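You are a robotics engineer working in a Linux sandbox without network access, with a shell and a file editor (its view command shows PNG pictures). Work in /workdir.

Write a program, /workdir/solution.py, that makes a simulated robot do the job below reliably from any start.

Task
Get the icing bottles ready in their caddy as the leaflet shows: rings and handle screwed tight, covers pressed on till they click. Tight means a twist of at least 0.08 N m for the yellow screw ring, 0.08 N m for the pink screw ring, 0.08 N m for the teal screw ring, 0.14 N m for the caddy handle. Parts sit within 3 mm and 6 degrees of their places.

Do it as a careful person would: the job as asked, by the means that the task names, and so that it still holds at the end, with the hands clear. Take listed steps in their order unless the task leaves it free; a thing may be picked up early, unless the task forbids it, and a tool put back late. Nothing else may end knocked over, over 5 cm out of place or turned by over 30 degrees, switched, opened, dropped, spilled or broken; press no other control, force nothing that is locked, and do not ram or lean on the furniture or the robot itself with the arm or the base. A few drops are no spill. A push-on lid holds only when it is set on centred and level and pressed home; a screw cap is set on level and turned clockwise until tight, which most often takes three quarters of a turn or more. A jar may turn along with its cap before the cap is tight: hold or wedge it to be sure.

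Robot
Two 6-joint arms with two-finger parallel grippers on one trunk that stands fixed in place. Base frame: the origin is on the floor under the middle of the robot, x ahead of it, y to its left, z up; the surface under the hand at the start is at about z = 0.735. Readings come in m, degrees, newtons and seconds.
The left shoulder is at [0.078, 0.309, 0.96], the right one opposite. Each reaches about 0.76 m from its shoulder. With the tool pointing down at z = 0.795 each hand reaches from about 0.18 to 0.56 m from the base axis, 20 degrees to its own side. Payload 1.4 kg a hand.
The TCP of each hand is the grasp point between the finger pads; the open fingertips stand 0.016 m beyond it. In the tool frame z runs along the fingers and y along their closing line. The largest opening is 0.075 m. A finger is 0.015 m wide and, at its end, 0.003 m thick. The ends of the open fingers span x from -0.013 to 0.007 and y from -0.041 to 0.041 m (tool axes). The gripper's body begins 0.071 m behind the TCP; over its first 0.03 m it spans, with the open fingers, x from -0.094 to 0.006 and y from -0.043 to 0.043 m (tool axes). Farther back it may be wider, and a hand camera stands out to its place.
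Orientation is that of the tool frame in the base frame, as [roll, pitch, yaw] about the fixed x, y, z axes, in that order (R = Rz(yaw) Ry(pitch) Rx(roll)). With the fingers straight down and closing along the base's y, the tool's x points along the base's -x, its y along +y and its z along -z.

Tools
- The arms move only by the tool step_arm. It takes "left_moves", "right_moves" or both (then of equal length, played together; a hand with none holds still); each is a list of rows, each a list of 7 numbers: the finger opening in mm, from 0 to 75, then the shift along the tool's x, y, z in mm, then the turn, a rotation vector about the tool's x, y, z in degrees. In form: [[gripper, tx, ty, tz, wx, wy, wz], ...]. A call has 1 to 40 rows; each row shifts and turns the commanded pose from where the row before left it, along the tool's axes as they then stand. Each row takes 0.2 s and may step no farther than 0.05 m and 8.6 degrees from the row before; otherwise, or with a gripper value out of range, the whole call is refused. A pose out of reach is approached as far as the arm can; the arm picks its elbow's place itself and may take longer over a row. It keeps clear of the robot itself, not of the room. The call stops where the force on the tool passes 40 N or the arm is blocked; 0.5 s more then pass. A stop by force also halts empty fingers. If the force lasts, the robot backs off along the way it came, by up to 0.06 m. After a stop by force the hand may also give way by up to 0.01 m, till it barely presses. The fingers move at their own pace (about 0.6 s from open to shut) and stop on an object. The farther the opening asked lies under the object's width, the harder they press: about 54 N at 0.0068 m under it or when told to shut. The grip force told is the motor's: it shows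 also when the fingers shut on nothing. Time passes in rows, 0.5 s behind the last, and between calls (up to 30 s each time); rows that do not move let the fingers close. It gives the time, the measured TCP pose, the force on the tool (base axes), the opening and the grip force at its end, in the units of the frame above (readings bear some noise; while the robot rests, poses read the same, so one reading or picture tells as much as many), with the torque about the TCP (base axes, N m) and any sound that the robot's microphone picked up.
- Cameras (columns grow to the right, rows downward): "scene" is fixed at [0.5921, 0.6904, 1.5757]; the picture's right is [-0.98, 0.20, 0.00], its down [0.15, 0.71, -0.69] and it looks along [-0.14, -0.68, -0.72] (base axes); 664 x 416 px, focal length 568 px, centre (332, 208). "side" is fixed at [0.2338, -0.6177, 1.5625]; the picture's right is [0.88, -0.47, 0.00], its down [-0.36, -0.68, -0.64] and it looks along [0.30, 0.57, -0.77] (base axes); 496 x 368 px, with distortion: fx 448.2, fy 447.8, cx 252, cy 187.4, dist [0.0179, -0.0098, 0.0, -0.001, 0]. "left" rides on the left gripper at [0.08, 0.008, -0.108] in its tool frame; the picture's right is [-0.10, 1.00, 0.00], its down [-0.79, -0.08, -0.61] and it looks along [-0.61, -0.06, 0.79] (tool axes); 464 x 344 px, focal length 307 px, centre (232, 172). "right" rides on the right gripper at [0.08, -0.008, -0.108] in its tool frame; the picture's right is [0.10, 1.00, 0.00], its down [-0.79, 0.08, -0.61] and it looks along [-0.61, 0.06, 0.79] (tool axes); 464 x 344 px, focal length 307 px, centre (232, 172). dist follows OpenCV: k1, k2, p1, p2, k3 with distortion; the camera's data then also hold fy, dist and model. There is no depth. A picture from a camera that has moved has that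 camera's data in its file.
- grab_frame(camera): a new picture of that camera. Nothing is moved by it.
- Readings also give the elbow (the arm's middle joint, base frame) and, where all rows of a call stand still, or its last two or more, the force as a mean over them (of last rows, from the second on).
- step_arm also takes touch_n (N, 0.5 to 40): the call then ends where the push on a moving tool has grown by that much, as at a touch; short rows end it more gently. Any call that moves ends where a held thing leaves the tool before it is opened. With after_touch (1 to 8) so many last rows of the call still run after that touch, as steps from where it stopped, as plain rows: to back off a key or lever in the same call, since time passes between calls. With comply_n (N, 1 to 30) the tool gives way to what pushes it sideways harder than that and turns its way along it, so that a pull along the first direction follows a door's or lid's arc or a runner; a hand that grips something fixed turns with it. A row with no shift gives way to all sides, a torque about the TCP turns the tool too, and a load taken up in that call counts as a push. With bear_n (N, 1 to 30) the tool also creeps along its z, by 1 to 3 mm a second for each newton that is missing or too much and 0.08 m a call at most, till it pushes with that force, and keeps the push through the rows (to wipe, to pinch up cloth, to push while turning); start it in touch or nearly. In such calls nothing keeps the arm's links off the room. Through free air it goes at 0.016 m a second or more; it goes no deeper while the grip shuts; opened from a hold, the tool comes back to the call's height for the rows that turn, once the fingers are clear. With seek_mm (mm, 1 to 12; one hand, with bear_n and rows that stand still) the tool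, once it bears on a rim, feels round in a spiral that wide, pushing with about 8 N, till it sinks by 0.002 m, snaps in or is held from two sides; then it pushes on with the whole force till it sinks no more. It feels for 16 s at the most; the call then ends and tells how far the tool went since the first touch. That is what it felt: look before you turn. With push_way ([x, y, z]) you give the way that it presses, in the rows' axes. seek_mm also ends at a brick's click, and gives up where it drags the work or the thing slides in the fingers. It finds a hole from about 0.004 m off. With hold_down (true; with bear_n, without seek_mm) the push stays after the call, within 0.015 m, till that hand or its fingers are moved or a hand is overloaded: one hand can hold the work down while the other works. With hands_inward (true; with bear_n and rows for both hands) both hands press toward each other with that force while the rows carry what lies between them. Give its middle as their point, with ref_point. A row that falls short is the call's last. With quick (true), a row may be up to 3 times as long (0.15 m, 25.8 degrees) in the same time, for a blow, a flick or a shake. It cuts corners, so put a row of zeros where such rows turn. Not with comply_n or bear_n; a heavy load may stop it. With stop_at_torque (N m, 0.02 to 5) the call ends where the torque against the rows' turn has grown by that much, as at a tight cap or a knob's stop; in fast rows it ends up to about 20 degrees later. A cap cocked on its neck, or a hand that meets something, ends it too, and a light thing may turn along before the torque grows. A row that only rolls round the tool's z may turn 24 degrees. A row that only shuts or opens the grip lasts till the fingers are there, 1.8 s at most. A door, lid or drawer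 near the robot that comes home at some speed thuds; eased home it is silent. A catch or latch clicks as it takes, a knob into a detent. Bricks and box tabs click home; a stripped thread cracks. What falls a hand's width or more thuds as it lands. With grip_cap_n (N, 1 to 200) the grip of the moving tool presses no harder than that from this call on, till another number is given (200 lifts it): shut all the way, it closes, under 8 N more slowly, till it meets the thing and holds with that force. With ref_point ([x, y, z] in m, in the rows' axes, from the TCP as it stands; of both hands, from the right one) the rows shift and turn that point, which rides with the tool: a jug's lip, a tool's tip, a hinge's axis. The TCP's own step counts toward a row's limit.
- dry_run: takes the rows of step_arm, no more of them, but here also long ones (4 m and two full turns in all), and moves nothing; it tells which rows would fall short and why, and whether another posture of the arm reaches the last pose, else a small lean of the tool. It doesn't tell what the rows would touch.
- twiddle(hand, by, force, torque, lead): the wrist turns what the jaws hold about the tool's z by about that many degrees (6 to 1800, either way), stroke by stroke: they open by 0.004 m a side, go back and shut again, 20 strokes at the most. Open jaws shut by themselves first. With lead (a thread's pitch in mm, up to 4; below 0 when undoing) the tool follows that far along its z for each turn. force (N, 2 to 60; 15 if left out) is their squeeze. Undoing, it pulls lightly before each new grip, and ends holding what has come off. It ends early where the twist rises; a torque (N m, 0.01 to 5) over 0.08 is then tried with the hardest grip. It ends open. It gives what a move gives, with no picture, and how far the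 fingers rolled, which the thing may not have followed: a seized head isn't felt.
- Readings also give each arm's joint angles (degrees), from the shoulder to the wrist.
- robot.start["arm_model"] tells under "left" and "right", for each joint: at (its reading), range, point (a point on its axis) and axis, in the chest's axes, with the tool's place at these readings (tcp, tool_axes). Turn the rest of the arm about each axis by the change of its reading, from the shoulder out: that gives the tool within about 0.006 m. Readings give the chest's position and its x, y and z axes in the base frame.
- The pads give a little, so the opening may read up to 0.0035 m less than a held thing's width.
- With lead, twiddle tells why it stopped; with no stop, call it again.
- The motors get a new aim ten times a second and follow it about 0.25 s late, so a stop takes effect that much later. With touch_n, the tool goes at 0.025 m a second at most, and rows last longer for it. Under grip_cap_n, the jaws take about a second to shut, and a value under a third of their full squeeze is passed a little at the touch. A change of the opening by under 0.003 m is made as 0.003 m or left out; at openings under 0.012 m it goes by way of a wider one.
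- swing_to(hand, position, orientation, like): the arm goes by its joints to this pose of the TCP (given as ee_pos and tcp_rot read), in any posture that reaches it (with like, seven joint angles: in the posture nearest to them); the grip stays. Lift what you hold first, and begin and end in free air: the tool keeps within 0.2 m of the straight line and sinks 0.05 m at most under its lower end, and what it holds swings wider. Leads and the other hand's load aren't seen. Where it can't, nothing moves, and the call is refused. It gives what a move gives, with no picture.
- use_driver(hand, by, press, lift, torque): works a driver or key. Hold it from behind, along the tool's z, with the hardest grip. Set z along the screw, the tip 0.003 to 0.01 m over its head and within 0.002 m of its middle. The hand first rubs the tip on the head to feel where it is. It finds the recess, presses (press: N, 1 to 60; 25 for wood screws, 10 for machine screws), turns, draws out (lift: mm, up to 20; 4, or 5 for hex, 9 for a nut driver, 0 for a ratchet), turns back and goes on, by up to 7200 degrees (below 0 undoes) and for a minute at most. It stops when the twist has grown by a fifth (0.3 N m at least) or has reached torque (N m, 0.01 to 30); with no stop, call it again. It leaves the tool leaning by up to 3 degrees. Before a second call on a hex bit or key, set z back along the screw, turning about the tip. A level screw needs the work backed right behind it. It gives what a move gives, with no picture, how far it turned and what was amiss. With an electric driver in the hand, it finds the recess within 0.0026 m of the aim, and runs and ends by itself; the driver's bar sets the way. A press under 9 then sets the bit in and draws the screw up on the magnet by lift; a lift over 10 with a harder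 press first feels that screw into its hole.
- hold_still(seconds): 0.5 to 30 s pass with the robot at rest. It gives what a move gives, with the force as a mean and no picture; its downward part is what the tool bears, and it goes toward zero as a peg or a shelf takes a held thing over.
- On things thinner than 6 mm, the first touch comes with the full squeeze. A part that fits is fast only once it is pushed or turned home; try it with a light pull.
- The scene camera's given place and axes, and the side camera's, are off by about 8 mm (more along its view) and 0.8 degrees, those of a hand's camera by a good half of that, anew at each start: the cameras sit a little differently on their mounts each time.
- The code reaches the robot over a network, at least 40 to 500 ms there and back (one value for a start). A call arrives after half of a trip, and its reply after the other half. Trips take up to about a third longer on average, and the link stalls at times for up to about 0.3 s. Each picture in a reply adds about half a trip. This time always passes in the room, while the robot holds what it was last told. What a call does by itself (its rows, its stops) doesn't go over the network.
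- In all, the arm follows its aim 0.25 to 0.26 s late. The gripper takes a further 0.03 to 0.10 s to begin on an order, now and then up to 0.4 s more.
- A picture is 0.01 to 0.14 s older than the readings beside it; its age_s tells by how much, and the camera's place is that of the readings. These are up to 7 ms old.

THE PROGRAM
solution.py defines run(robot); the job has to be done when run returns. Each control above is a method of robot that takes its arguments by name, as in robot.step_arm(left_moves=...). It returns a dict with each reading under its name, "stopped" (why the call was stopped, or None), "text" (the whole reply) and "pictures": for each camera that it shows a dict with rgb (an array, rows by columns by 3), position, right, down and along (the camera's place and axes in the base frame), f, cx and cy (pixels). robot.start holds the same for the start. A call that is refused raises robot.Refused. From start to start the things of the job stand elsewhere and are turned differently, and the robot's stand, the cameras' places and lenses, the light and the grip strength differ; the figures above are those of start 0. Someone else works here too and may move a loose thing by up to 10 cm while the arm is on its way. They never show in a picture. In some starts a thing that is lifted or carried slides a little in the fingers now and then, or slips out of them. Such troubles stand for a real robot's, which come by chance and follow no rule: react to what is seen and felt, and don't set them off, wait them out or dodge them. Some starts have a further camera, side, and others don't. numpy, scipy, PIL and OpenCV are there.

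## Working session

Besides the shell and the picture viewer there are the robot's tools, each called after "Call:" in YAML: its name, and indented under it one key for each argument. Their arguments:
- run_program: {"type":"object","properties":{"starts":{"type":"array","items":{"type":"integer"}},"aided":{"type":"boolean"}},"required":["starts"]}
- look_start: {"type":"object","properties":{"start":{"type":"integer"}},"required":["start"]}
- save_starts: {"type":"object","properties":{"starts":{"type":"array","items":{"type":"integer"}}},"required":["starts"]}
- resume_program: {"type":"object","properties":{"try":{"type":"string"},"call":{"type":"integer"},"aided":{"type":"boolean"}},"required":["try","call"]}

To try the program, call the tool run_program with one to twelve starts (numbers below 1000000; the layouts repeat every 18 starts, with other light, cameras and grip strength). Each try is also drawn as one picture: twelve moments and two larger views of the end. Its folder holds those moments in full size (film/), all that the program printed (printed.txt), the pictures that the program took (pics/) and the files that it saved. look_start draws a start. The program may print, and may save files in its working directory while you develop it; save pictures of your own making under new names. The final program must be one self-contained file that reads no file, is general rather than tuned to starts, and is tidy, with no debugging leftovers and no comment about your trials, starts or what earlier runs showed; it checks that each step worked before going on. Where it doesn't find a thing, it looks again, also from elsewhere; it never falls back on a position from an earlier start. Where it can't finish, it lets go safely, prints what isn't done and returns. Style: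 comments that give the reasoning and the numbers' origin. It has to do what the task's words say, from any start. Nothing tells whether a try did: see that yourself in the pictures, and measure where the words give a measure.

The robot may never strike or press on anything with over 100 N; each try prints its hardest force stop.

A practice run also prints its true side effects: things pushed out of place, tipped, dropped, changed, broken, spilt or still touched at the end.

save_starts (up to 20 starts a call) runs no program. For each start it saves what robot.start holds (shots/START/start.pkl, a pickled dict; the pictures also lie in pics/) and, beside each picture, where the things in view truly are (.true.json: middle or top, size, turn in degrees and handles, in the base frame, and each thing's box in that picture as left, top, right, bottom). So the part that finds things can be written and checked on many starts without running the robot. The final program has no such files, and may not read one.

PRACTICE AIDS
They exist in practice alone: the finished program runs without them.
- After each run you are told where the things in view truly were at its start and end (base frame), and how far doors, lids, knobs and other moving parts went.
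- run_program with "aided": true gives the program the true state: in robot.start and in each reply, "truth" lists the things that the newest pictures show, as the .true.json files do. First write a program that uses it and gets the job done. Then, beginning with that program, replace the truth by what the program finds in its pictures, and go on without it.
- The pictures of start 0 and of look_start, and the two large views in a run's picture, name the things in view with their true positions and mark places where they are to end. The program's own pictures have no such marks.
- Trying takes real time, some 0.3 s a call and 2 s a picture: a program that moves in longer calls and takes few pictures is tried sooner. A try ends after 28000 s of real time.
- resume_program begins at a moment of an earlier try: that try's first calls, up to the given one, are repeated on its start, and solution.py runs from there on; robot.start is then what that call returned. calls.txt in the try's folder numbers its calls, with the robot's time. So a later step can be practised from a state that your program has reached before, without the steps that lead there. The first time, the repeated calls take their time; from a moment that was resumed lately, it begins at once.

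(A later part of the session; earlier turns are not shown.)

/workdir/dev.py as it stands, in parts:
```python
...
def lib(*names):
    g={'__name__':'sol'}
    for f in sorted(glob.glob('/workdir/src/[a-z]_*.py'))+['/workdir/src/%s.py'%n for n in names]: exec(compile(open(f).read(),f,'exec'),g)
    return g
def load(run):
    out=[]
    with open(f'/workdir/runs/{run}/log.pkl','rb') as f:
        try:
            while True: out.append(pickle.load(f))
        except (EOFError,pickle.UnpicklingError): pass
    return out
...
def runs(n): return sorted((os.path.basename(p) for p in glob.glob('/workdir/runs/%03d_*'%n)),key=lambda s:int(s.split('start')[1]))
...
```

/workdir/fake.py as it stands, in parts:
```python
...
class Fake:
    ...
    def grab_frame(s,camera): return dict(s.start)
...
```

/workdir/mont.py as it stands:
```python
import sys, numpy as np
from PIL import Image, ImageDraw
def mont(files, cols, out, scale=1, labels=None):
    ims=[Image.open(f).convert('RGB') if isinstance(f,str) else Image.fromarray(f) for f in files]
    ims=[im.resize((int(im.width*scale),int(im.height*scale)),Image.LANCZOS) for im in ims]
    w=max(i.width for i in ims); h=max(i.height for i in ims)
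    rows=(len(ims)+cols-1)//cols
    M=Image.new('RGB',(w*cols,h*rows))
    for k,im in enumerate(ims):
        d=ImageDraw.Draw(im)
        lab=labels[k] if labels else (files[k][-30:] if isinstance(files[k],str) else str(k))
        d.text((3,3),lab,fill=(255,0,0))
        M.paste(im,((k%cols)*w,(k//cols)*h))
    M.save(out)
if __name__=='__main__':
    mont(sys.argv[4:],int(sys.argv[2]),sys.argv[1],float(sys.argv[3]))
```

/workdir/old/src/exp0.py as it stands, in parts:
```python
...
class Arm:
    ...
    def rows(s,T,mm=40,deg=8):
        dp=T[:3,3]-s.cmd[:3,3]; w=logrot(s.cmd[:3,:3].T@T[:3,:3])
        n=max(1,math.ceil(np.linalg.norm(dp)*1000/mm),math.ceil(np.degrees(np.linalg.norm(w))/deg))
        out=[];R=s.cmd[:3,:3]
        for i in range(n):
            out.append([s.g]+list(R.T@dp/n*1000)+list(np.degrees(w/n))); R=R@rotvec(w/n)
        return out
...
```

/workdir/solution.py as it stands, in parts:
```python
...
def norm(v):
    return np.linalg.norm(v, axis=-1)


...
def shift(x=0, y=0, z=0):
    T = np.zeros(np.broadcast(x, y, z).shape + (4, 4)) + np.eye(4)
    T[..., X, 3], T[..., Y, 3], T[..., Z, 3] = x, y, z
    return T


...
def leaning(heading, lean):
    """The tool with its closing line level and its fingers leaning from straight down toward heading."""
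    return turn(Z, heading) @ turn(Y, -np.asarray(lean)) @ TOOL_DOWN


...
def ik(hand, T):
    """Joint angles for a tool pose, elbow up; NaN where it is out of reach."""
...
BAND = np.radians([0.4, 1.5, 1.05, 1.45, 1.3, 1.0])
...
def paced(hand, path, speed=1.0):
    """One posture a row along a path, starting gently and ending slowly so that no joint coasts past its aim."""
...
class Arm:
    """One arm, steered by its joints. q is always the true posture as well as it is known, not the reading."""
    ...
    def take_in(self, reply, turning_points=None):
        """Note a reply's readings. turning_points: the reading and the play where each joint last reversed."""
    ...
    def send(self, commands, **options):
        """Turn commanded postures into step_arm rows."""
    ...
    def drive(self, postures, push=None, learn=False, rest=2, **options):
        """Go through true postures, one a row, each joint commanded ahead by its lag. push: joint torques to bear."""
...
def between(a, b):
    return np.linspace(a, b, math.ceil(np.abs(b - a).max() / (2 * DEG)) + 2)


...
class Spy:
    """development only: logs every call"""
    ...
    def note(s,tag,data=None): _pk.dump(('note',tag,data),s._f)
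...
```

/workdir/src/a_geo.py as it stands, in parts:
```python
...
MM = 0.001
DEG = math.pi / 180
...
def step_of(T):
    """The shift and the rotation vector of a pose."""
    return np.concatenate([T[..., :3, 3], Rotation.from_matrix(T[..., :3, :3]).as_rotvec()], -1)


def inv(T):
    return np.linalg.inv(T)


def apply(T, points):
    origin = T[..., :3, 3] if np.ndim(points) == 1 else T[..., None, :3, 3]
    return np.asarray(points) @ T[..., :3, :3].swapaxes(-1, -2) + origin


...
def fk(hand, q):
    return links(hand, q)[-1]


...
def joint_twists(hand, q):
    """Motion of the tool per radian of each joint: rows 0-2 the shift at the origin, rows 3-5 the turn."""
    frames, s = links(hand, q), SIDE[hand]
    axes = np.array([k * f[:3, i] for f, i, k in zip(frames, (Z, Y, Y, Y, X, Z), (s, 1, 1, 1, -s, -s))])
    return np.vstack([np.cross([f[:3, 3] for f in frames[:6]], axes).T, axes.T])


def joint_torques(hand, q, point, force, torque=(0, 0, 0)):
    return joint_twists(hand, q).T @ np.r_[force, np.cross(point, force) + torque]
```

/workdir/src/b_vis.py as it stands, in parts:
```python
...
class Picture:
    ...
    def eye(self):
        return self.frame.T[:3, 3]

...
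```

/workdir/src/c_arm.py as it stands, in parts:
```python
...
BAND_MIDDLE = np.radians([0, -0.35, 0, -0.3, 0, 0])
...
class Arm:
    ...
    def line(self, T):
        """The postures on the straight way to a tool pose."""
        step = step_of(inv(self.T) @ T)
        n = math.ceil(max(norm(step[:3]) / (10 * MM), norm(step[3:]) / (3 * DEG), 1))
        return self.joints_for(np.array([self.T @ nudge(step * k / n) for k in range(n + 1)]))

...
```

```bash
cd /workdir && cat > plot.py <<'EOF'
import numpy as np, cv2
COL=[(220,0,0),(0,0,220),(0,150,0),(200,120,0),(160,0,160),(0,160,160),(90,90,90)]
def plot(series,title='',w=520,h=340,xl=None,yl=None,line=False):
    im=np.full((h,w,3),255,np.uint8); P=np.vstack([np.column_stack(s) for s in series if len(s[0])]).astype(float)
    xl=xl or (np.nanmin(P[:,0]),np.nanmax(P[:,0])+1e-9); yl=yl or (np.nanmin(P[:,1]),np.nanmax(P[:,1])+1e-9)
    f=lambda x,y:(int(45+(x-xl[0])/(xl[1]-xl[0])*(w-55)),int(h-22-(y-yl[0])/(yl[1]-yl[0])*(h-42)))
    def ticks(l):
        s=10**np.floor(np.log10((l[1]-l[0])/4)); s*=[m for m in (1,2,5,10) if (l[1]-l[0])/(s*m)<9][0]; return np.arange(np.ceil(l[0]/s),l[1]/s)*s
    for x in ticks(xl): cv2.line(im,f(x,yl[0]),f(x,yl[1]),(220,220,220)); cv2.putText(im,'%g'%x,(f(x,0)[0]-10,h-6),0,0.38,(0,0,0))
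    for y in ticks(yl): cv2.line(im,f(xl[0],y),f(xl[1],y),(220,220,220)); cv2.putText(im,'%g'%y,(2,f(0,y)[1]+4),0,0.38,(0,0,0))
    for k,(x,y) in enumerate(series):
        pts=[f(a,b) for a,b in zip(x,y) if np.isfinite(a+b)]
        for p in pts: cv2.circle(im,p,2,COL[k%7],-1)
        if line and pts: cv2.polylines(im,[np.array(pts)],False,COL[k%7])
    cv2.putText(im,title,(60,14),0,0.45,(0,0,0)); return im
EOF
cat > a2.py <<'EOF'
from dev import *
from plot import plot
G=lib(); globals().update(G); np.set_printoptions(precision=2)
S=[];C=[]
for run in runs(6):
    L=load(run); prev=None; rows={'left':[],'right':[]}
    for i,(n,tag,d) in enumerate(L):
        if n=='step_arm': last=d
        if n=='note' and tag=='servo':
            h=d[0]; ja=np.delete(last[h+'_joint angles'],2)
            rows[h].append(np.r_[(d[2]-d[3])/DEG,(d[3]-d[6])/DEG,d[4],d[3]/DEG-ja,d[3]/DEG]); prev=d
        if n=='note' and tag=='creep': C.append(np.r_[(d[1]-prev[3])/DEG*prev[4],(fk(d[0],d[1])-fk(d[0],prev[3]))[:3,3]/MM])
    for h in rows: S.append(np.array(rows[h]))
print('creep mean',np.mean(C,0),'sd',np.std(C,0)); print('ik-joint sd',np.vstack(S)[:,18:24].std(0),np.vstack(S)[:,18:24].mean(0))
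ims=[]
for j in range(6):
    ser=[]
    for s in S[:5]: ser.append((s[:,6+j],s[:,j]))
    ims.append(plot(ser,'joint %d: lag vs moved'%j,xl=(-3,3),yl=(-2.5,2.5)))
for j in (1,2,3):
    ims.append(plot([(s[(s[:,12+j]*(1 if j<3 else -1)>0)&(np.abs(s[:,6+j])>0.3),24+j],s[(s[:,12+j]*(1 if j<3 else -1)>0)&(np.abs(s[:,6+j])>0.3),j]) for s in S[:3]],'joint %d lag vs angle'%j))
mont(ims,3,'tmp/a.png',labels=['']*9)
EOF
python3 a2.py
```

```text
creep mean [ 0.01  0.01  0.04  0.03  0.02  0.01 -0.03  0.01 -0.12] sd [0.02 0.03 0.07 0.08 0.06 0.05 0.18 0.13 0.25]
ik-joint sd [0.04 0.05 0.06 0.06 0.05 0.05] [ 0. -0. -0.  0. -0.  0.]
```

View /workdir/tmp/a.png

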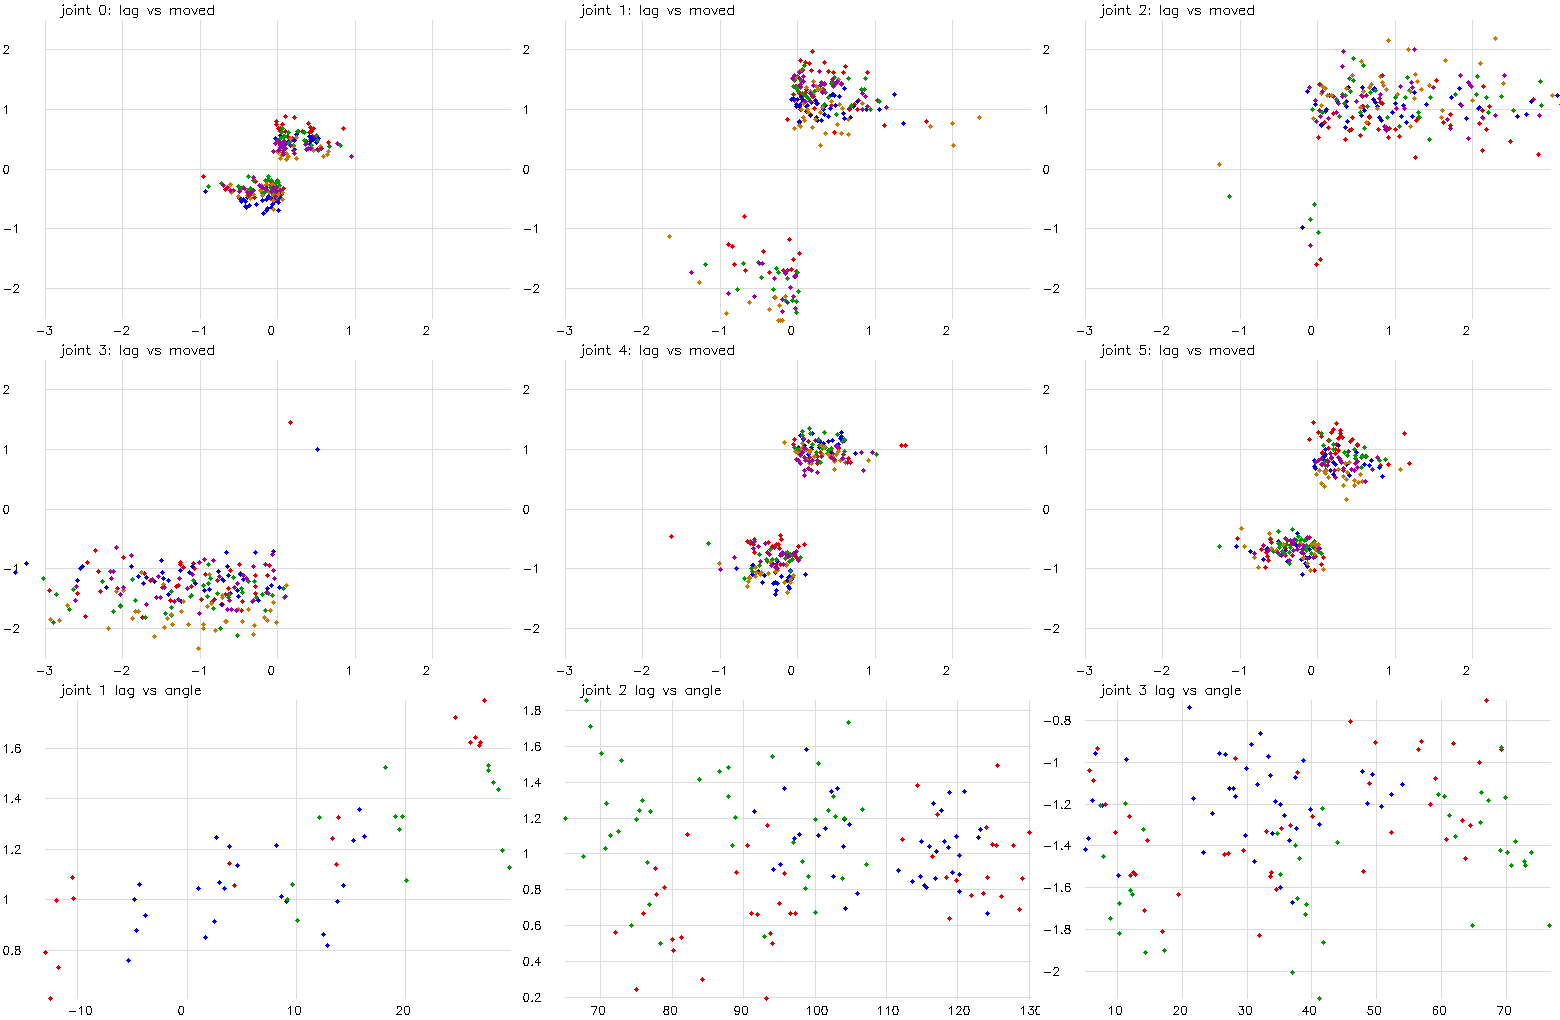

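```bash
cd /workdir && cat > a3.py <<'EOF'
from dev import *
from plot import plot
G=lib(); globals().update(G); np.set_printoptions(precision=2)
ims=[]
for run in runs(6)[:3]:
    L=load(run)
    for h in('left','right'):
        R=[]
        for i,(n,tag,d) in enumerate(L):
            if n=='step_arm': last=d; rows=tag
            if n=='note' and tag=='servo' and d[0]==h: R.append((d[2],d[3],d[4],d[6],d[-1],rows[h+'_moves']))
        lag=np.array([r[0]-r[1] for r in R]); way=np.array([r[2] for r in R]); mv=np.array([r[1]-r[3] for r in R])
        band=np.array([np.median(np.abs(lag[:,j])) for j in range(6)])
        res=lag-way*band
        if h=='left': print(run,band/DEG); print(np.corrcoef((res[1:]-res[:-1])[(way[1:]==way[:-1]).all(1)].T))
        e=np.array([step_of(inv(fk(h,r[1]+r[2]*band))@fk(h,r[0])) for r in R])
        w=np.array([(apply(fk(h,r[0]),(-0.044,0,-0.1663))-apply(fk(h,r[1]+r[2]*band),(-0.044,0,-0.1663))) for r in R])
        k=np.arange(len(R))
        if h=='left':
            ims+=[plot([(k,w[:,i]/MM) for i in range(3)],'wrist point residual mm '+run,line=True),plot([(k,e[:,3+i]/DEG) for i in range(3)],'rot residual deg',line=True),plot([(k,res[:,i]/DEG) for i in range(4)],'joints',line=True)]
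mont(ims,3,'tmp/a.png',labels=['']*9)
print(np.array(R[3][-1])); print(last['text'])
EOF
python3 a3.py
```

```text
006_start0 [0.51 1.33 0.82 1.3  0.84 0.94]
[[ 1.   -0.11  0.16 -0.28  0.62  0.87]
 [-0.11  1.   -0.76  0.89 -0.22  0.03]
 [ 0.16 -0.76  1.   -0.91  0.62  0.07]
 [-0.28  0.89 -0.91  1.   -0.5  -0.14]
 [ 0.62 -0.22  0.62 -0.5   1.    0.66]
 [ 0.87  0.03  0.07 -0.14  0.66  1.  ]]
006_start2 [0.36 1.46 1.16 1.45 1.   0.71]
[[ 1.   -0.24  0.48 -0.59  0.22  0.38]
 [-0.24  1.   -0.85  0.54  0.64  0.15]
 [ 0.48 -0.85  1.   -0.89 -0.63 -0.31]
 [-0.59  0.54 -0.89  1.    0.49  0.43]
 [ 0.22  0.64 -0.63  0.49  1.    0.79]
 [ 0.38  0.15 -0.31  0.43  0.79  1.  ]]
006_start4 [0.35 1.47 1.19 1.25 0.81 0.73]
[[ 1.   -0.32 -0.28  0.82  0.58 -0.27]
 [-0.32  1.   -0.38 -0.04 -0.14 -0.47]
 [-0.28 -0.38  1.   -0.75 -0.34  0.79]
 [ 0.82 -0.04 -0.75  1.    0.72 -0.51]
 [ 0.58 -0.14 -0.34  0.72  1.    0.17]
 [-0.27 -0.47  0.79 -0.51  0.17  1.  ]]
[[  0.    12.62 -16.49  -0.59   2.83   1.66  -0.79]
 [  0.     1.82  -0.12   1.88  -0.01   0.12  -0.04]
 [  0.     0.     0.     0.    -0.     0.    -0.  ]
 [  0.    -0.     0.    -0.    -0.     0.    -0.  ]]
time_s: 364.6
left_ee_pos: [0.2706, 0.4212, 1.0366]
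left_tcp_rot: [-179.8, 3.3, -151.2]
left_contact_force: [0.5, -1.0, -0.3]
left_mean force: [0.57, 0.29, 0.31]
left_wrist_torque: [0.01, 0.0, 0.02]
left_width: 0.0
left_grip_force: 44.3
left_joint angles: [-29.9, 1.5, 0.0, 89.6, 85.5, 89.7, -1.2]
left_elbow: [0.0832, 0.313, 1.224]
right_ee_pos: [0.2717, -0.4211, 1.0228]
right_tcp_rot: [-179.9, 1.3, 150.8]
right_contact_force: [0.3, 0.2, -1.2]
right_mean force: [0.59, -0.17, -1.59]
right_wrist_torque: [0.01, -0.1, 0.04]
right_width: 0.0
right_grip_force: 41.9
right_joint angles: [-29.6, 2.9, 0.0, 91.6, 84.2, 90.1, -0.5]
right_elbow: [0.0891, -0.317, 1.2239]
right joints allow a turn about the tool's z of: [120.0, -120.0]
chest position: [0.0001, 0.0, 0.96]
chest axes: [[1.0, 0.0, 0.0], [0.0, 1.0, 0.0], [0.0, 0.0, 1.0]]
```

View /workdir/tmp/a.png

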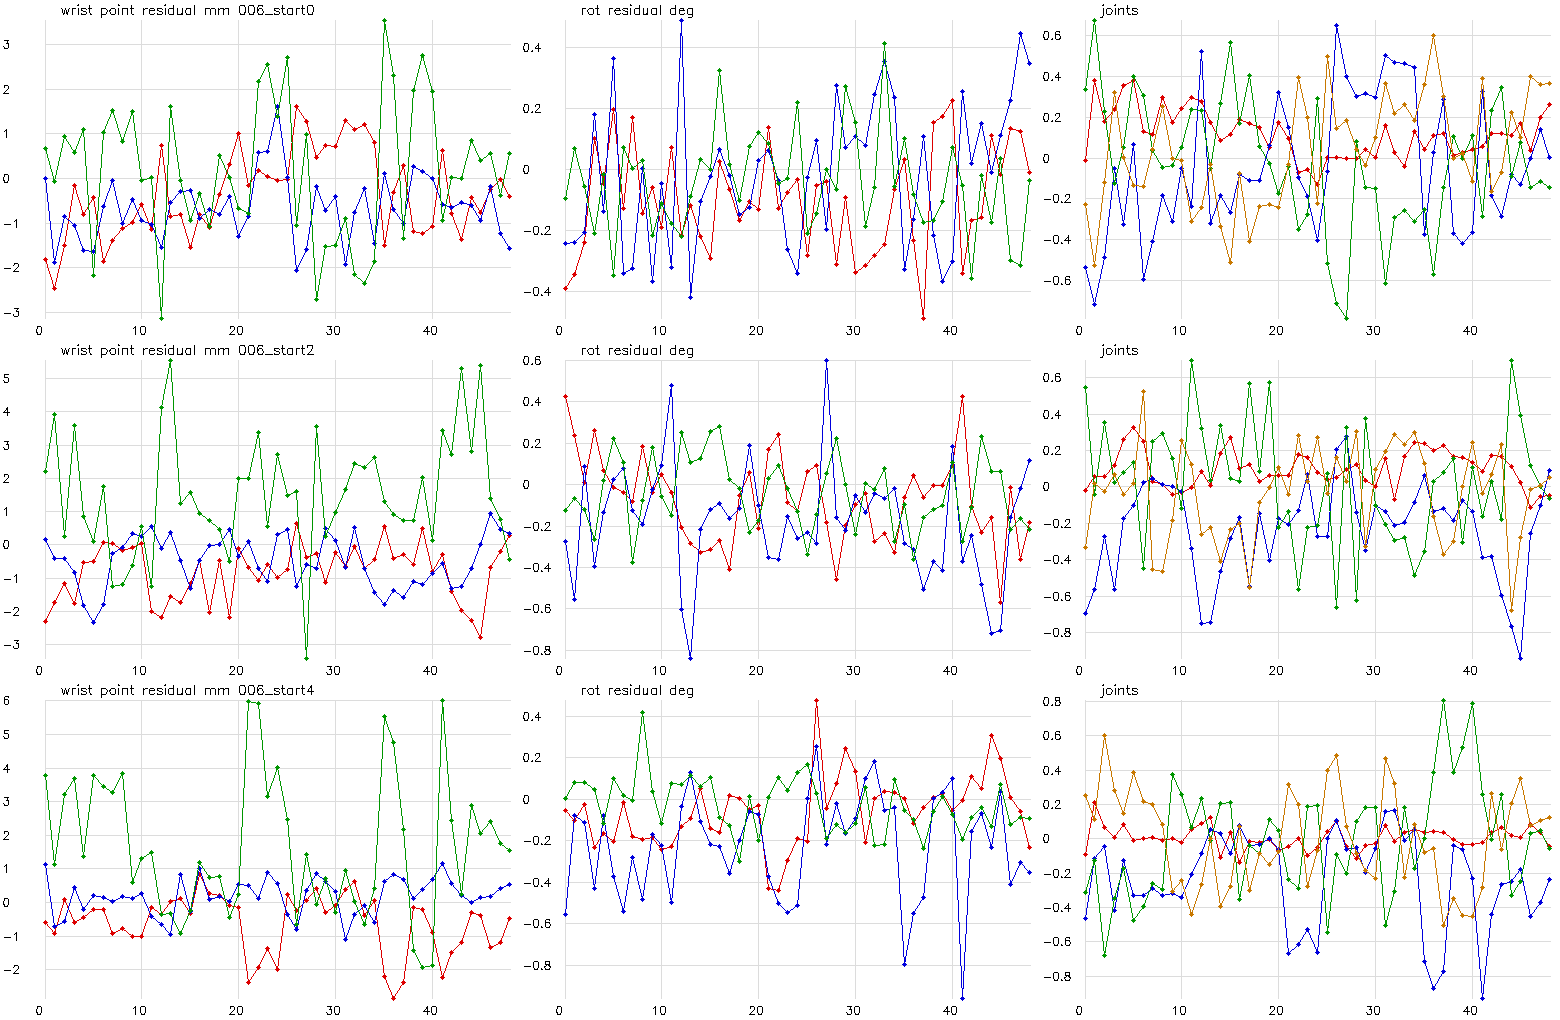

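```bash
cd /workdir && cat > src/exp4.py <<'EOF'
def main(robot):
    h='right'; a=Arm(robot,h)
    T=shift(0.5,-0.1,0.96)@leaning(0.7,35*DEG); q=ik(h,T)
    a.drive(paced(h,between(a.q,q)))
    v=np.array([0.35,0.5,1.0,-1.0,0.6,0.6])*DEG; v*=MM/norm((fk(h,q+v*0.01)-fk(h,q))[:3,3])*0.01
    way=np.sign(v); c=a.command+way*3*DEG
    a.send([c+v*k for k in np.linspace(0,10,8)]); c=c+v*10
    for mode in ('plain','back6','band','roll','slow','band2'):
        for i in range(14):
            c=c+v*0.3
            rows={'plain':[c],'back6':[c-v*4,c],'band':[c-way*BAND,c],'roll':[c-way*np.array([0,0,0,0,0,1.2*DEG]),c],
                  'slow':[c-way*BAND*k for k in (1,0.6,0.3,0)],'band2':[c,c-way*BAND,c,c-way*BAND,c]}[mode]
            a.take_in(a.send(rows+[c]*3)); d=robot.grab_frame(camera=h)['pictures'][h]
            robot.note('stair',(mode,c,a.read,{k:d[k] for k in('position','right','down','along')},a.reply[h+'_mean force']))
def run(robot):
    try: main(Spy(robot))
    except Exception: _tb.print_exc()
EOF
cat > mk.sh <<'EOF'
#!/bin/sh
# mk.sh [dev files...]: builds solution.py
cd /workdir; cat src/[a-z]_*.py > solution.py; for f in "$@"; do cat src/$f.py >> solution.py; done; python3 -m py_compile solution.py && wc -l solution.py
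EOF
chmod +x mk.sh; ./mk.sh spy exp4
```

```text
717 solution.py
```

Call:
run_program:
  starts: [0,5]

```text
start 0: the program ran to its end; ended at 158 s after 170 calls; force stops 0; side effects: none; picture: runs/007_start0/film.png
truly, at the start (base frame, m): bottle caddy middle [0.49, 0.035, 0.756], turned -90.0 degrees; yellow icing bottle middle [0.538, 0.289, 0.786], turned -37.0 degrees; piping nozzle middle [0.662, -0.21, 0.752], turned 56.0 degrees; pink icing bottle middle [0.642, 0.082, 0.786], turned 37.0 degrees; piping nozzle middle [0.633, 0.207, 0.752], turned 69.0 degrees; teal icing bottle middle [0.454, 0.198, 0.786], turned 18.0 degrees; piping nozzle middle [0.712, -0.297, 0.752], turned 48.0 degrees; nozzle brush middle [0.391, 0.295, 0.796], turned -90.0 degrees; yellow screw ring middle [0.597, -0.165, 0.743], turned -16.0 degrees; nozzle cover middle [0.351, -0.11, 0.746], turned 19.0 degrees; pink screw ring middle [0.394, -0.316, 0.743], turned -30.0 degrees; nozzle cover middle [0.421, -0.244, 0.746], turned 32.0 degrees; teal screw ring middle [0.433, -0.163, 0.743], turned -159.0 degrees; nozzle cover middle [0.485, -0.286, 0.746], turned 154.0 degrees; caddy handle middle [0.307, 0.151, 0.746], turned -128.0 degrees; white guide ring middle [0.385, -0.42, 0.743], turned -90.0 degrees
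truly, at the end (base frame, m): bottle caddy middle [0.49, 0.035, 0.756], turned -90.0 degrees; yellow icing bottle middle [0.538, 0.289, 0.786], turned -37.0 degrees; piping nozzle middle [0.662, -0.21, 0.752], turned 56.0 degrees; pink icing bottle middle [0.642, 0.082, 0.786], turned 37.0 degrees; piping nozzle middle [0.633, 0.207, 0.752], turned 69.0 degrees; teal icing bottle middle [0.454, 0.198, 0.786], turned 18.0 degrees; piping nozzle middle [0.712, -0.297, 0.752], turned 48.0 degrees; nozzle brush middle [0.391, 0.295, 0.796], turned -90.0 degrees; yellow screw ring middle [0.597, -0.165, 0.743], turned -16.0 degrees; nozzle cover middle [0.351, -0.11, 0.746], turned 19.0 degrees; pink screw ring middle [0.394, -0.316, 0.743], turned -30.0 degrees; nozzle cover middle [0.421, -0.244, 0.746], turned 32.0 degrees; teal screw ring middle [0.433, -0.163, 0.743], turned -159.0 degrees; nozzle cover middle [0.485, -0.286, 0.746], turned 154.0 degrees; caddy handle middle [0.307, 0.151, 0.746], turned -128.0 degrees; icing bottle leaflet middle [0.809, -0.016, 0.868], turned -90.0 degrees

start 5: the program ran to its end; ended at 193 s after 170 calls; force stops 0; side effects: none; picture: runs/007_start5/film.png
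truly, at the start (base frame, m): bottle caddy middle [0.522, 0.12, 0.756], turned -84.0 degrees; yellow icing bottle middle [0.654, 0.314, 0.786], turned -9.0 degrees; piping nozzle middle [0.636, -0.086, 0.752], turned 26.0 degrees; pink icing bottle middle [0.336, 0.26, 0.786], turned 33.0 degrees; piping nozzle middle [0.311, 0.13, 0.752], turned 30.0 degrees; teal icing bottle middle [0.514, 0.27, 0.786], turned -67.0 degrees; piping nozzle middle [0.564, -0.202, 0.752], turned -117.0 degrees; nozzle brush middle [0.391, 0.345, 0.796], turned -90.0 degrees; yellow screw ring middle [0.662, -0.144, 0.743], turned -33.0 degrees; nozzle cover middle [0.339, -0.036, 0.746], turned -154.0 degrees; pink screw ring middle [0.317, -0.166, 0.743], turned 16.0 degrees; nozzle cover middle [0.475, -0.219, 0.746], turned -30.0 degrees; teal screw ring middle [0.514, -0.146, 0.743], turned -83.0 degrees; nozzle cover middle [0.491, -0.064, 0.746], turned 122.0 degrees; caddy handle middle [0.661, 0.128, 0.747], turned -92.0 degrees; white guide ring middle [0.385, -0.37, 0.743], turned -90.0 degrees
truly, at the end (base frame, m): bottle caddy middle [0.522, 0.12, 0.756], turned -84.0 degrees; yellow icing bottle middle [0.654, 0.314, 0.786], turned -9.0 degrees; piping nozzle middle [0.636, -0.086, 0.752], turned 26.0 degrees; pink icing bottle middle [0.336, 0.26, 0.786], turned 33.0 degrees; piping nozzle middle [0.311, 0.13, 0.752], turned 30.0 degrees; teal icing bottle middle [0.514, 0.27, 0.786], turned -67.0 degrees; piping nozzle middle [0.564, -0.202, 0.752], turned -117.0 degrees; nozzle brush middle [0.391, 0.345, 0.796], turned -90.0 degrees; yellow screw ring middle [0.662, -0.144, 0.743], turned -33.0 degrees; nozzle cover middle [0.339, -0.036, 0.746], turned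 -154.0 degrees; pink screw ring middle [0.317, -0.166, 0.743], turned 16.0 degrees; nozzle cover middle [0.475, -0.219, 0.746], turned -30.0 degrees; teal screw ring middle [0.514, -0.146, 0.743], turned -83.0 degrees; nozzle cover middle [0.491, -0.064, 0.746], turned 122.0 degrees; caddy handle middle [0.661, 0.128, 0.747], turned -92.0 degrees; black spacer middle [0.5, -0.35, 0.743], turned -90.0 degrees
```

```bash
cd /workdir && cat > a4.py <<'EOF'
from dev import *
from plot import plot
G=lib(); globals().update(G); np.set_printoptions(precision=2)
ims=[];h='right'
def cp(d):
    u,_,v=np.linalg.svd(np.column_stack([d['right'],d['down'],d['along']])); T=shift(*d['position']); T[:3,:3]=u@v; return T
for run in runs(int(sys.argv[1])):
    R=[d for n,tag,d in load(run) if n=='note' and tag=='stair']
    M=inv(fk(h,R[0][2]))@cp(R[0][3])
    q=np.array([ik(h,cp(r[3])@inv(M)) for r in R]); c=np.array([r[1] for r in R]); k=np.arange(len(R))
    ims.append(plot([(k,(q-q[0])[:,j]/DEG) for j in range(6)],'joints moved',w=780,h=400,line=True))
    ims.append(plot([(k,np.abs(c-q)[:,j]/DEG) for j in range(6)],'|lag|',w=780,h=400,line=True))
mont(ims,2,'tmp/a.png',labels=['']*9)
EOF
python3 a4.py 7
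```

```text
(no output)
```

View /workdir/tmp/a.png

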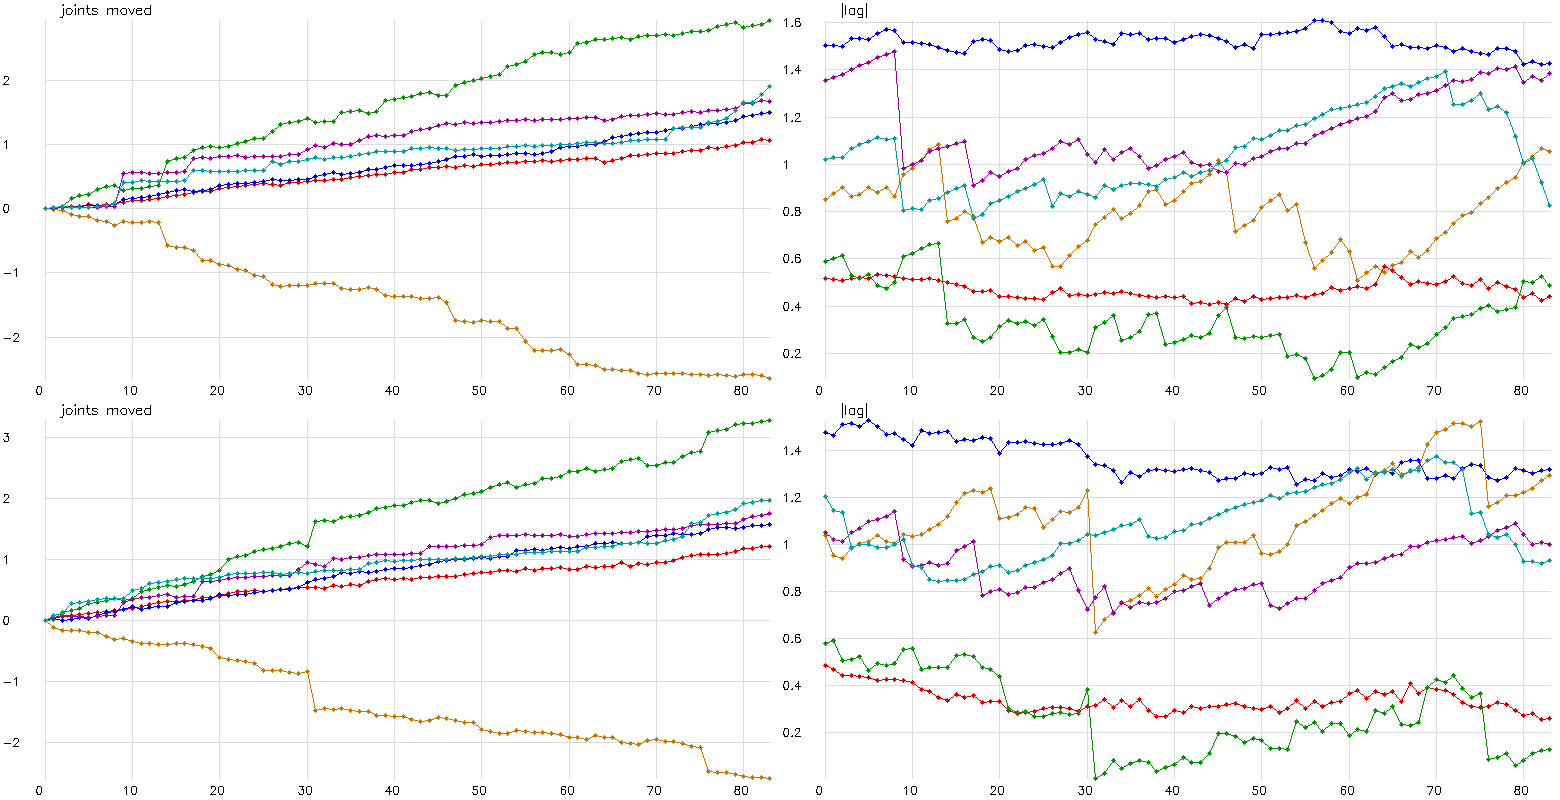

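```bash
cd /workdir && cat > src/exp4.py <<'EOF'
def main(robot):
    h='right'; a=Arm(robot,h)
    T=shift(0.5,-0.1,0.96)@leaning(0.7,35*DEG); q=ik(h,T)
    a.drive(paced(h,between(a.q,q))); q=a.read; mid=q+np.radians([0,0,-0.4,0,0,0])
    for j in (2,3,4,1):
        for rep,(step,n) in enumerate(((0.07,36),(0.07,36),(0.25,12))):
            e=np.eye(6)[j]*DEG
            a.take_in(a.send([mid-e*k for k in (1,2,3,2,1,0,-0.5,-0.8,-0.8,-0.8)]))
            for i in range(n):
                c=mid+e*(0.8+step*(i+1)); a.take_in(a.send([c]))
                robot.note('stair',(j,rep,c,a.read,a.reply[h+'_ee_pos'],q))
        a.take_in(a.send([mid-e*k for k in (0,0.7,1,1.2,1.2,0)]))
def run(robot):
    try: main(Spy(robot))
    except Exception: _tb.print_exc()
EOF
./mk.sh spy exp4
cat > a5.py <<'EOF'
from dev import *
from plot import plot
G=lib(); globals().update(G); np.set_printoptions(precision=2)
D=[]
for run in runs(6):
    for n,tag,d in load(run):
        if n=='step_arm': last=d
        if n=='note' and tag in('press','down') and not last['stopped']:
            h=d[0]; F=np.array(last.get(h+'_mean force',d[6])); D.append((run,tag,d[1],(d[2]-d[3])/DEG,joint_torques(h,d[3],fk(h,d[3])[:3,3],F,d[7]),F))
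        if n=='note' and tag=='press' and last['stopped']: print(run,d[1],last['stopped'],(d[2]-d[3])/DEG)
ims=[]
for j in range(6):
    x=np.array([d[3][j] for d in D]); y=np.array([d[4][j] for d in D]); ims.append(plot([(x,y)],'joint %d torque vs lag'%j)); print(j,np.polyfit(x*DEG,y,1))
mont(ims,3,'tmp/b.png',labels=['']*9)
EOF
python3 a5.py
```

```text
715 solution.py
006_start11 12 stopped in row 4 (left hand): the force on the tool passed its limit at 45 N (the readings are from after the stop); the commanded pose is now the measured one [-0.38  1.39 -0.73 -1.12  1.38 -0.89]
006_start12 25 stopped in row 3 (right hand): the arm was blocked (hand on something outside); the commanded pose is now the measured one [ 0.47 -1.56 -1.1  -1.32 -1.09  0.8 ]
0 [-34.69   0.03]
1 [-70.05   0.34]
2 [-50.37  -0.3 ]
3 [-7.22 -0.18]
4 [-5.53 -0.01]
5 [-3.26 -0.01]
```

Call:
run_program:
  starts: [0]
  aided: true

```text
start 0: the program ran to its end; ended at 306 s after 353 calls; force stops 0; side effects: none; picture: runs/008_start0/film.png
truly, at the start (base frame, m): bottle caddy middle [0.49, 0.035, 0.756], turned -90.0 degrees; yellow icing bottle middle [0.538, 0.289, 0.786], turned -37.0 degrees; piping nozzle middle [0.662, -0.21, 0.752], turned 56.0 degrees; pink icing bottle middle [0.642, 0.082, 0.786], turned 37.0 degrees; piping nozzle middle [0.633, 0.207, 0.752], turned 69.0 degrees; teal icing bottle middle [0.454, 0.198, 0.786], turned 18.0 degrees; piping nozzle middle [0.712, -0.297, 0.752], turned 48.0 degrees; nozzle brush middle [0.391, 0.295, 0.796], turned -90.0 degrees; yellow screw ring middle [0.597, -0.165, 0.743], turned -16.0 degrees; nozzle cover middle [0.351, -0.11, 0.746], turned 19.0 degrees; pink screw ring middle [0.394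, -0.316, 0.743], turned -30.0 degrees; nozzle cover middle [0.421, -0.244, 0.746], turned 32.0 degrees; teal screw ring middle [0.433, -0.163, 0.743], turned -159.0 degrees; nozzle cover middle [0.485, -0.286, 0.746], turned 154.0 degrees; caddy handle middle [0.307, 0.151, 0.746], turned -128.0 degrees; white guide ring middle [0.385, -0.42, 0.743], turned -90.0 degrees
truly, at the end (base frame, m): bottle caddy middle [0.49, 0.035, 0.756], turned -90.0 degrees; yellow icing bottle middle [0.538, 0.289, 0.786], turned -37.0 degrees; piping nozzle middle [0.662, -0.21, 0.752], turned 56.0 degrees; pink icing bottle middle [0.642, 0.082, 0.786], turned 37.0 degrees; piping nozzle middle [0.633, 0.207, 0.752], turned 69.0 degrees; teal icing bottle middle [0.454, 0.198, 0.786], turned 18.0 degrees; piping nozzle middle [0.712, -0.297, 0.752], turned 48.0 degrees; nozzle brush middle [0.391, 0.295, 0.796], turned -90.0 degrees; yellow screw ring middle [0.597, -0.165, 0.743], turned -16.0 degrees; nozzle cover middle [0.351, -0.11, 0.746], turned 19.0 degrees; pink screw ring middle [0.394, -0.316, 0.743], turned -30.0 degrees; nozzle cover middle [0.421, -0.244, 0.746], turned 32.0 degrees; teal screw ring middle [0.433, -0.163, 0.743], turned -159.0 degrees; nozzle cover middle [0.485, -0.286, 0.746], turned 154.0 degrees; caddy handle middle [0.307, 0.151, 0.746], turned -128.0 degrees; icing bottle leaflet middle [0.809, -0.016, 0.868], turned -90.0 degrees
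```

```bash
cd /workdir && cat > a4.py <<'EOF'
from dev import *
from plot import plot
G=lib(); globals().update(G); np.set_printoptions(precision=2)
ims=[];h='right'
for run in runs(int(sys.argv[1])):
    R=[d for n,tag,d in load(run) if n=='note' and tag=='stair']
    for j in (2,3,4,1):
        ser=[]
        for rep in range(3):
            r=[d for d in R if d[:2]==(j,rep)]; q=r[0][5]; J=joint_twists(h,q); p=fk(h,q)[:3,3]; v=J[:3,j]+np.cross(J[3:,j],p)
            pos=np.array([(np.array(d[4])-r[0][4])@v/(v@v) for d in r]); pos+=np.mean([d[3][j]-q[j] for d in r])-pos.mean()
            ser.append((np.array([d[2][j]-q[j] for d in r])/DEG,pos/DEG)); print(j,rep,np.ptp([d[3] for d in r],axis=0)/DEG)
        ims.append(plot(ser,'joint %d position vs command'%j,w=600,h=400,line=True))
mont(ims+[cv2.resize(np.array(Image.open('tmp/b.png'))[:,i*780:i*780+780],(600,400),interpolation=cv2.INTER_AREA) for i in (0,1)],3,'tmp/a.png',labels=['']*9)
EOF
python3 a4.py 8
```

```text
2 0 [0.12 0.18 3.03 0.24 0.17 0.13]
2 1 [0.14 0.17 2.63 0.26 0.17 0.13]
2 2 [0.08 0.1  2.42 0.17 0.14 0.13]
3 0 [0.12 0.12 0.3  2.34 0.15 0.16]
3 1 [0.17 0.12 0.24 3.06 0.18 0.17]
3 2 [0.1  0.14 0.26 2.87 0.12 0.11]
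4 0 [0.15 0.18 0.29 0.18 2.3  0.18]
4 1 [0.17 0.19 0.41 0.18 2.74 0.11]
4 2 [0.1  0.15 0.22 0.16 2.64 0.07]
1 0 [0.2  2.82 0.37 0.26 0.22 0.17]
1 1 [0.17 2.85 0.39 0.25 0.17 0.14]
1 2 [0.2  2.88 0.25 0.24 0.22 0.13]
```

View /workdir/tmp/a.png

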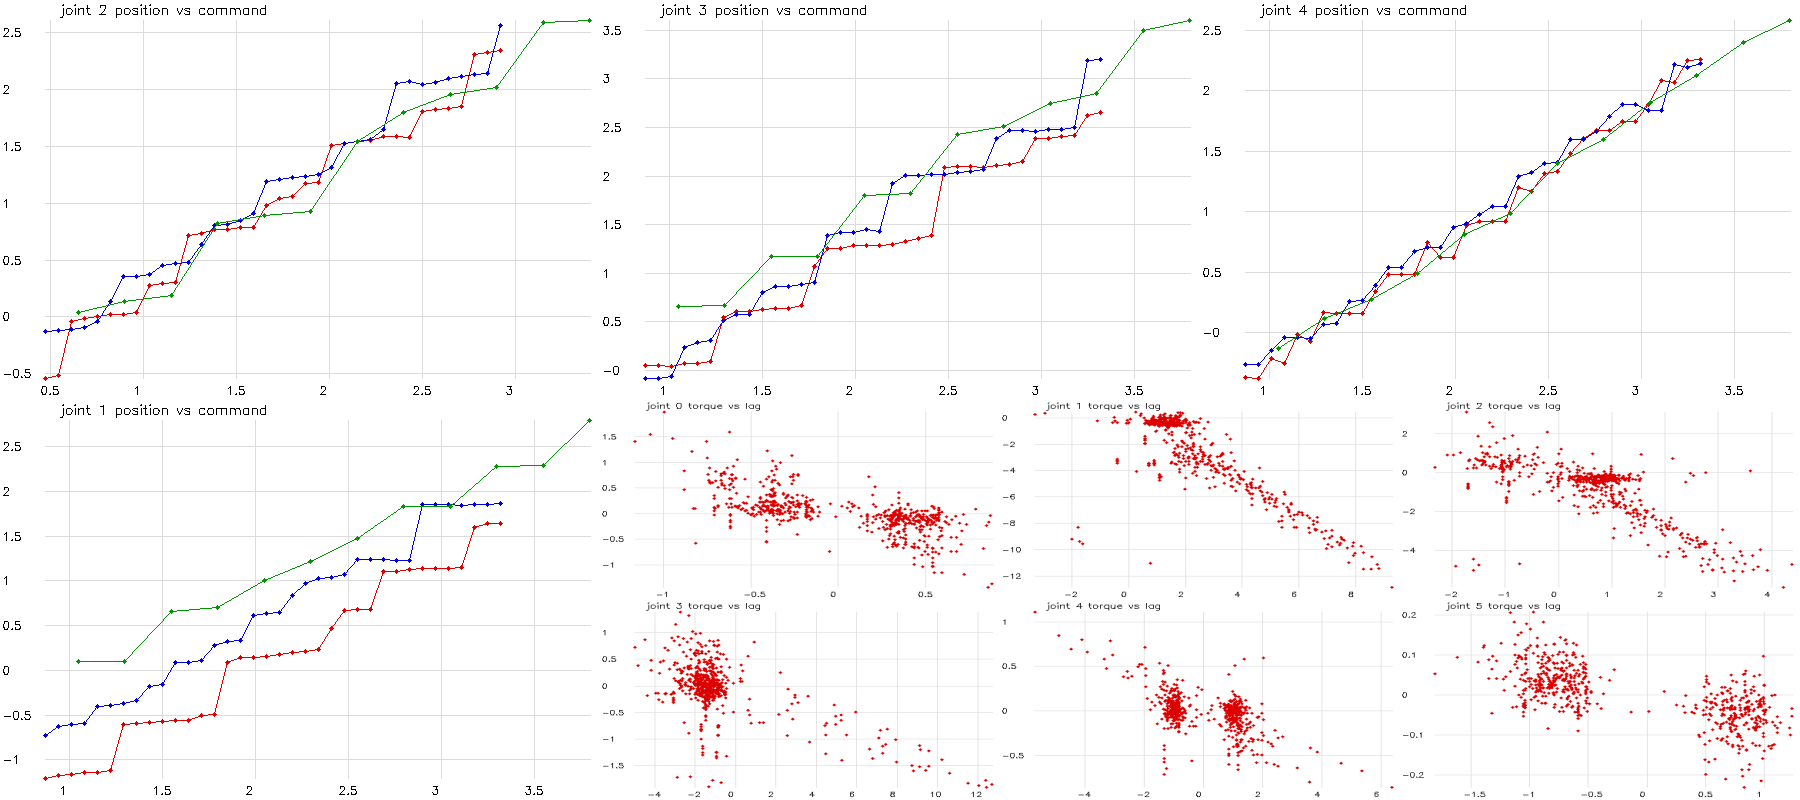

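```bash
cd /workdir
cat > src/exp4.py <<'EOF'
def main(robot):
    h='right'; a=Arm(robot,h)
    T=shift(0.5,-0.1,0.96)@leaning(0.7,35*DEG); q=ik(h,T)
    a.drive(paced(h,between(a.q,q))); q=a.read
    v=np.radians([0.8,1.0,2.0,-2.0,0,0]); way=np.sign(v); B=way*np.radians([0.4,1.3,1.0,1.4,0,0])
    prof={'1row':[1],'2row':[.5,1],'4row':[.25,.5,.75,1],'8row':list(np.arange(1,9)/8),'ease':[.4,.75,.92,1]}
    for name,p in prof.items():
        for freeze in (0,1):
            for i in range(6):
                rows=[q-v*0.5-B*0.5,q-v-B,q-v-B,q-v+B*0.7]+[q-v+v*k+B for k in p]+([q+B*0.3]*2 if freeze else [q+B]*2)
                a.take_in(a.send(rows)); robot.note('land',(name,freeze,a.read,np.array(a.reply[h+'_ee_pos'])))
    for j in (0,1,2,3):
        for s in (1,-1):
            A=BAND[j]*0.7
            for i in range(18):
                e=np.eye(6)[j]*s; r=a.read; p=np.array(a.reply[h+'_ee_pos']); mid=r+BAND_MIDDLE
                a.take_in(a.send([mid-e*BAND[j]*0.5,mid+e*A,mid-e*BAND[j]*0.5,mid]))
                J=joint_twists(h,r); u=J[:3,j]+np.cross(J[3:,j],p); d=(np.array(a.reply[h+'_ee_pos'])-p)@u/(u@u)*s
                robot.note('pulse',(j,s,A,d))
                A+=(0.12*DEG if d<0.25*DEG else -0.25*DEG)*(0.5 if j==0 else 1)
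def run(robot):
    try: main(Spy(robot))
    except Exception: _tb.print_exc()
EOF
./mk.sh spy exp4
```

```text
723 solution.py
```

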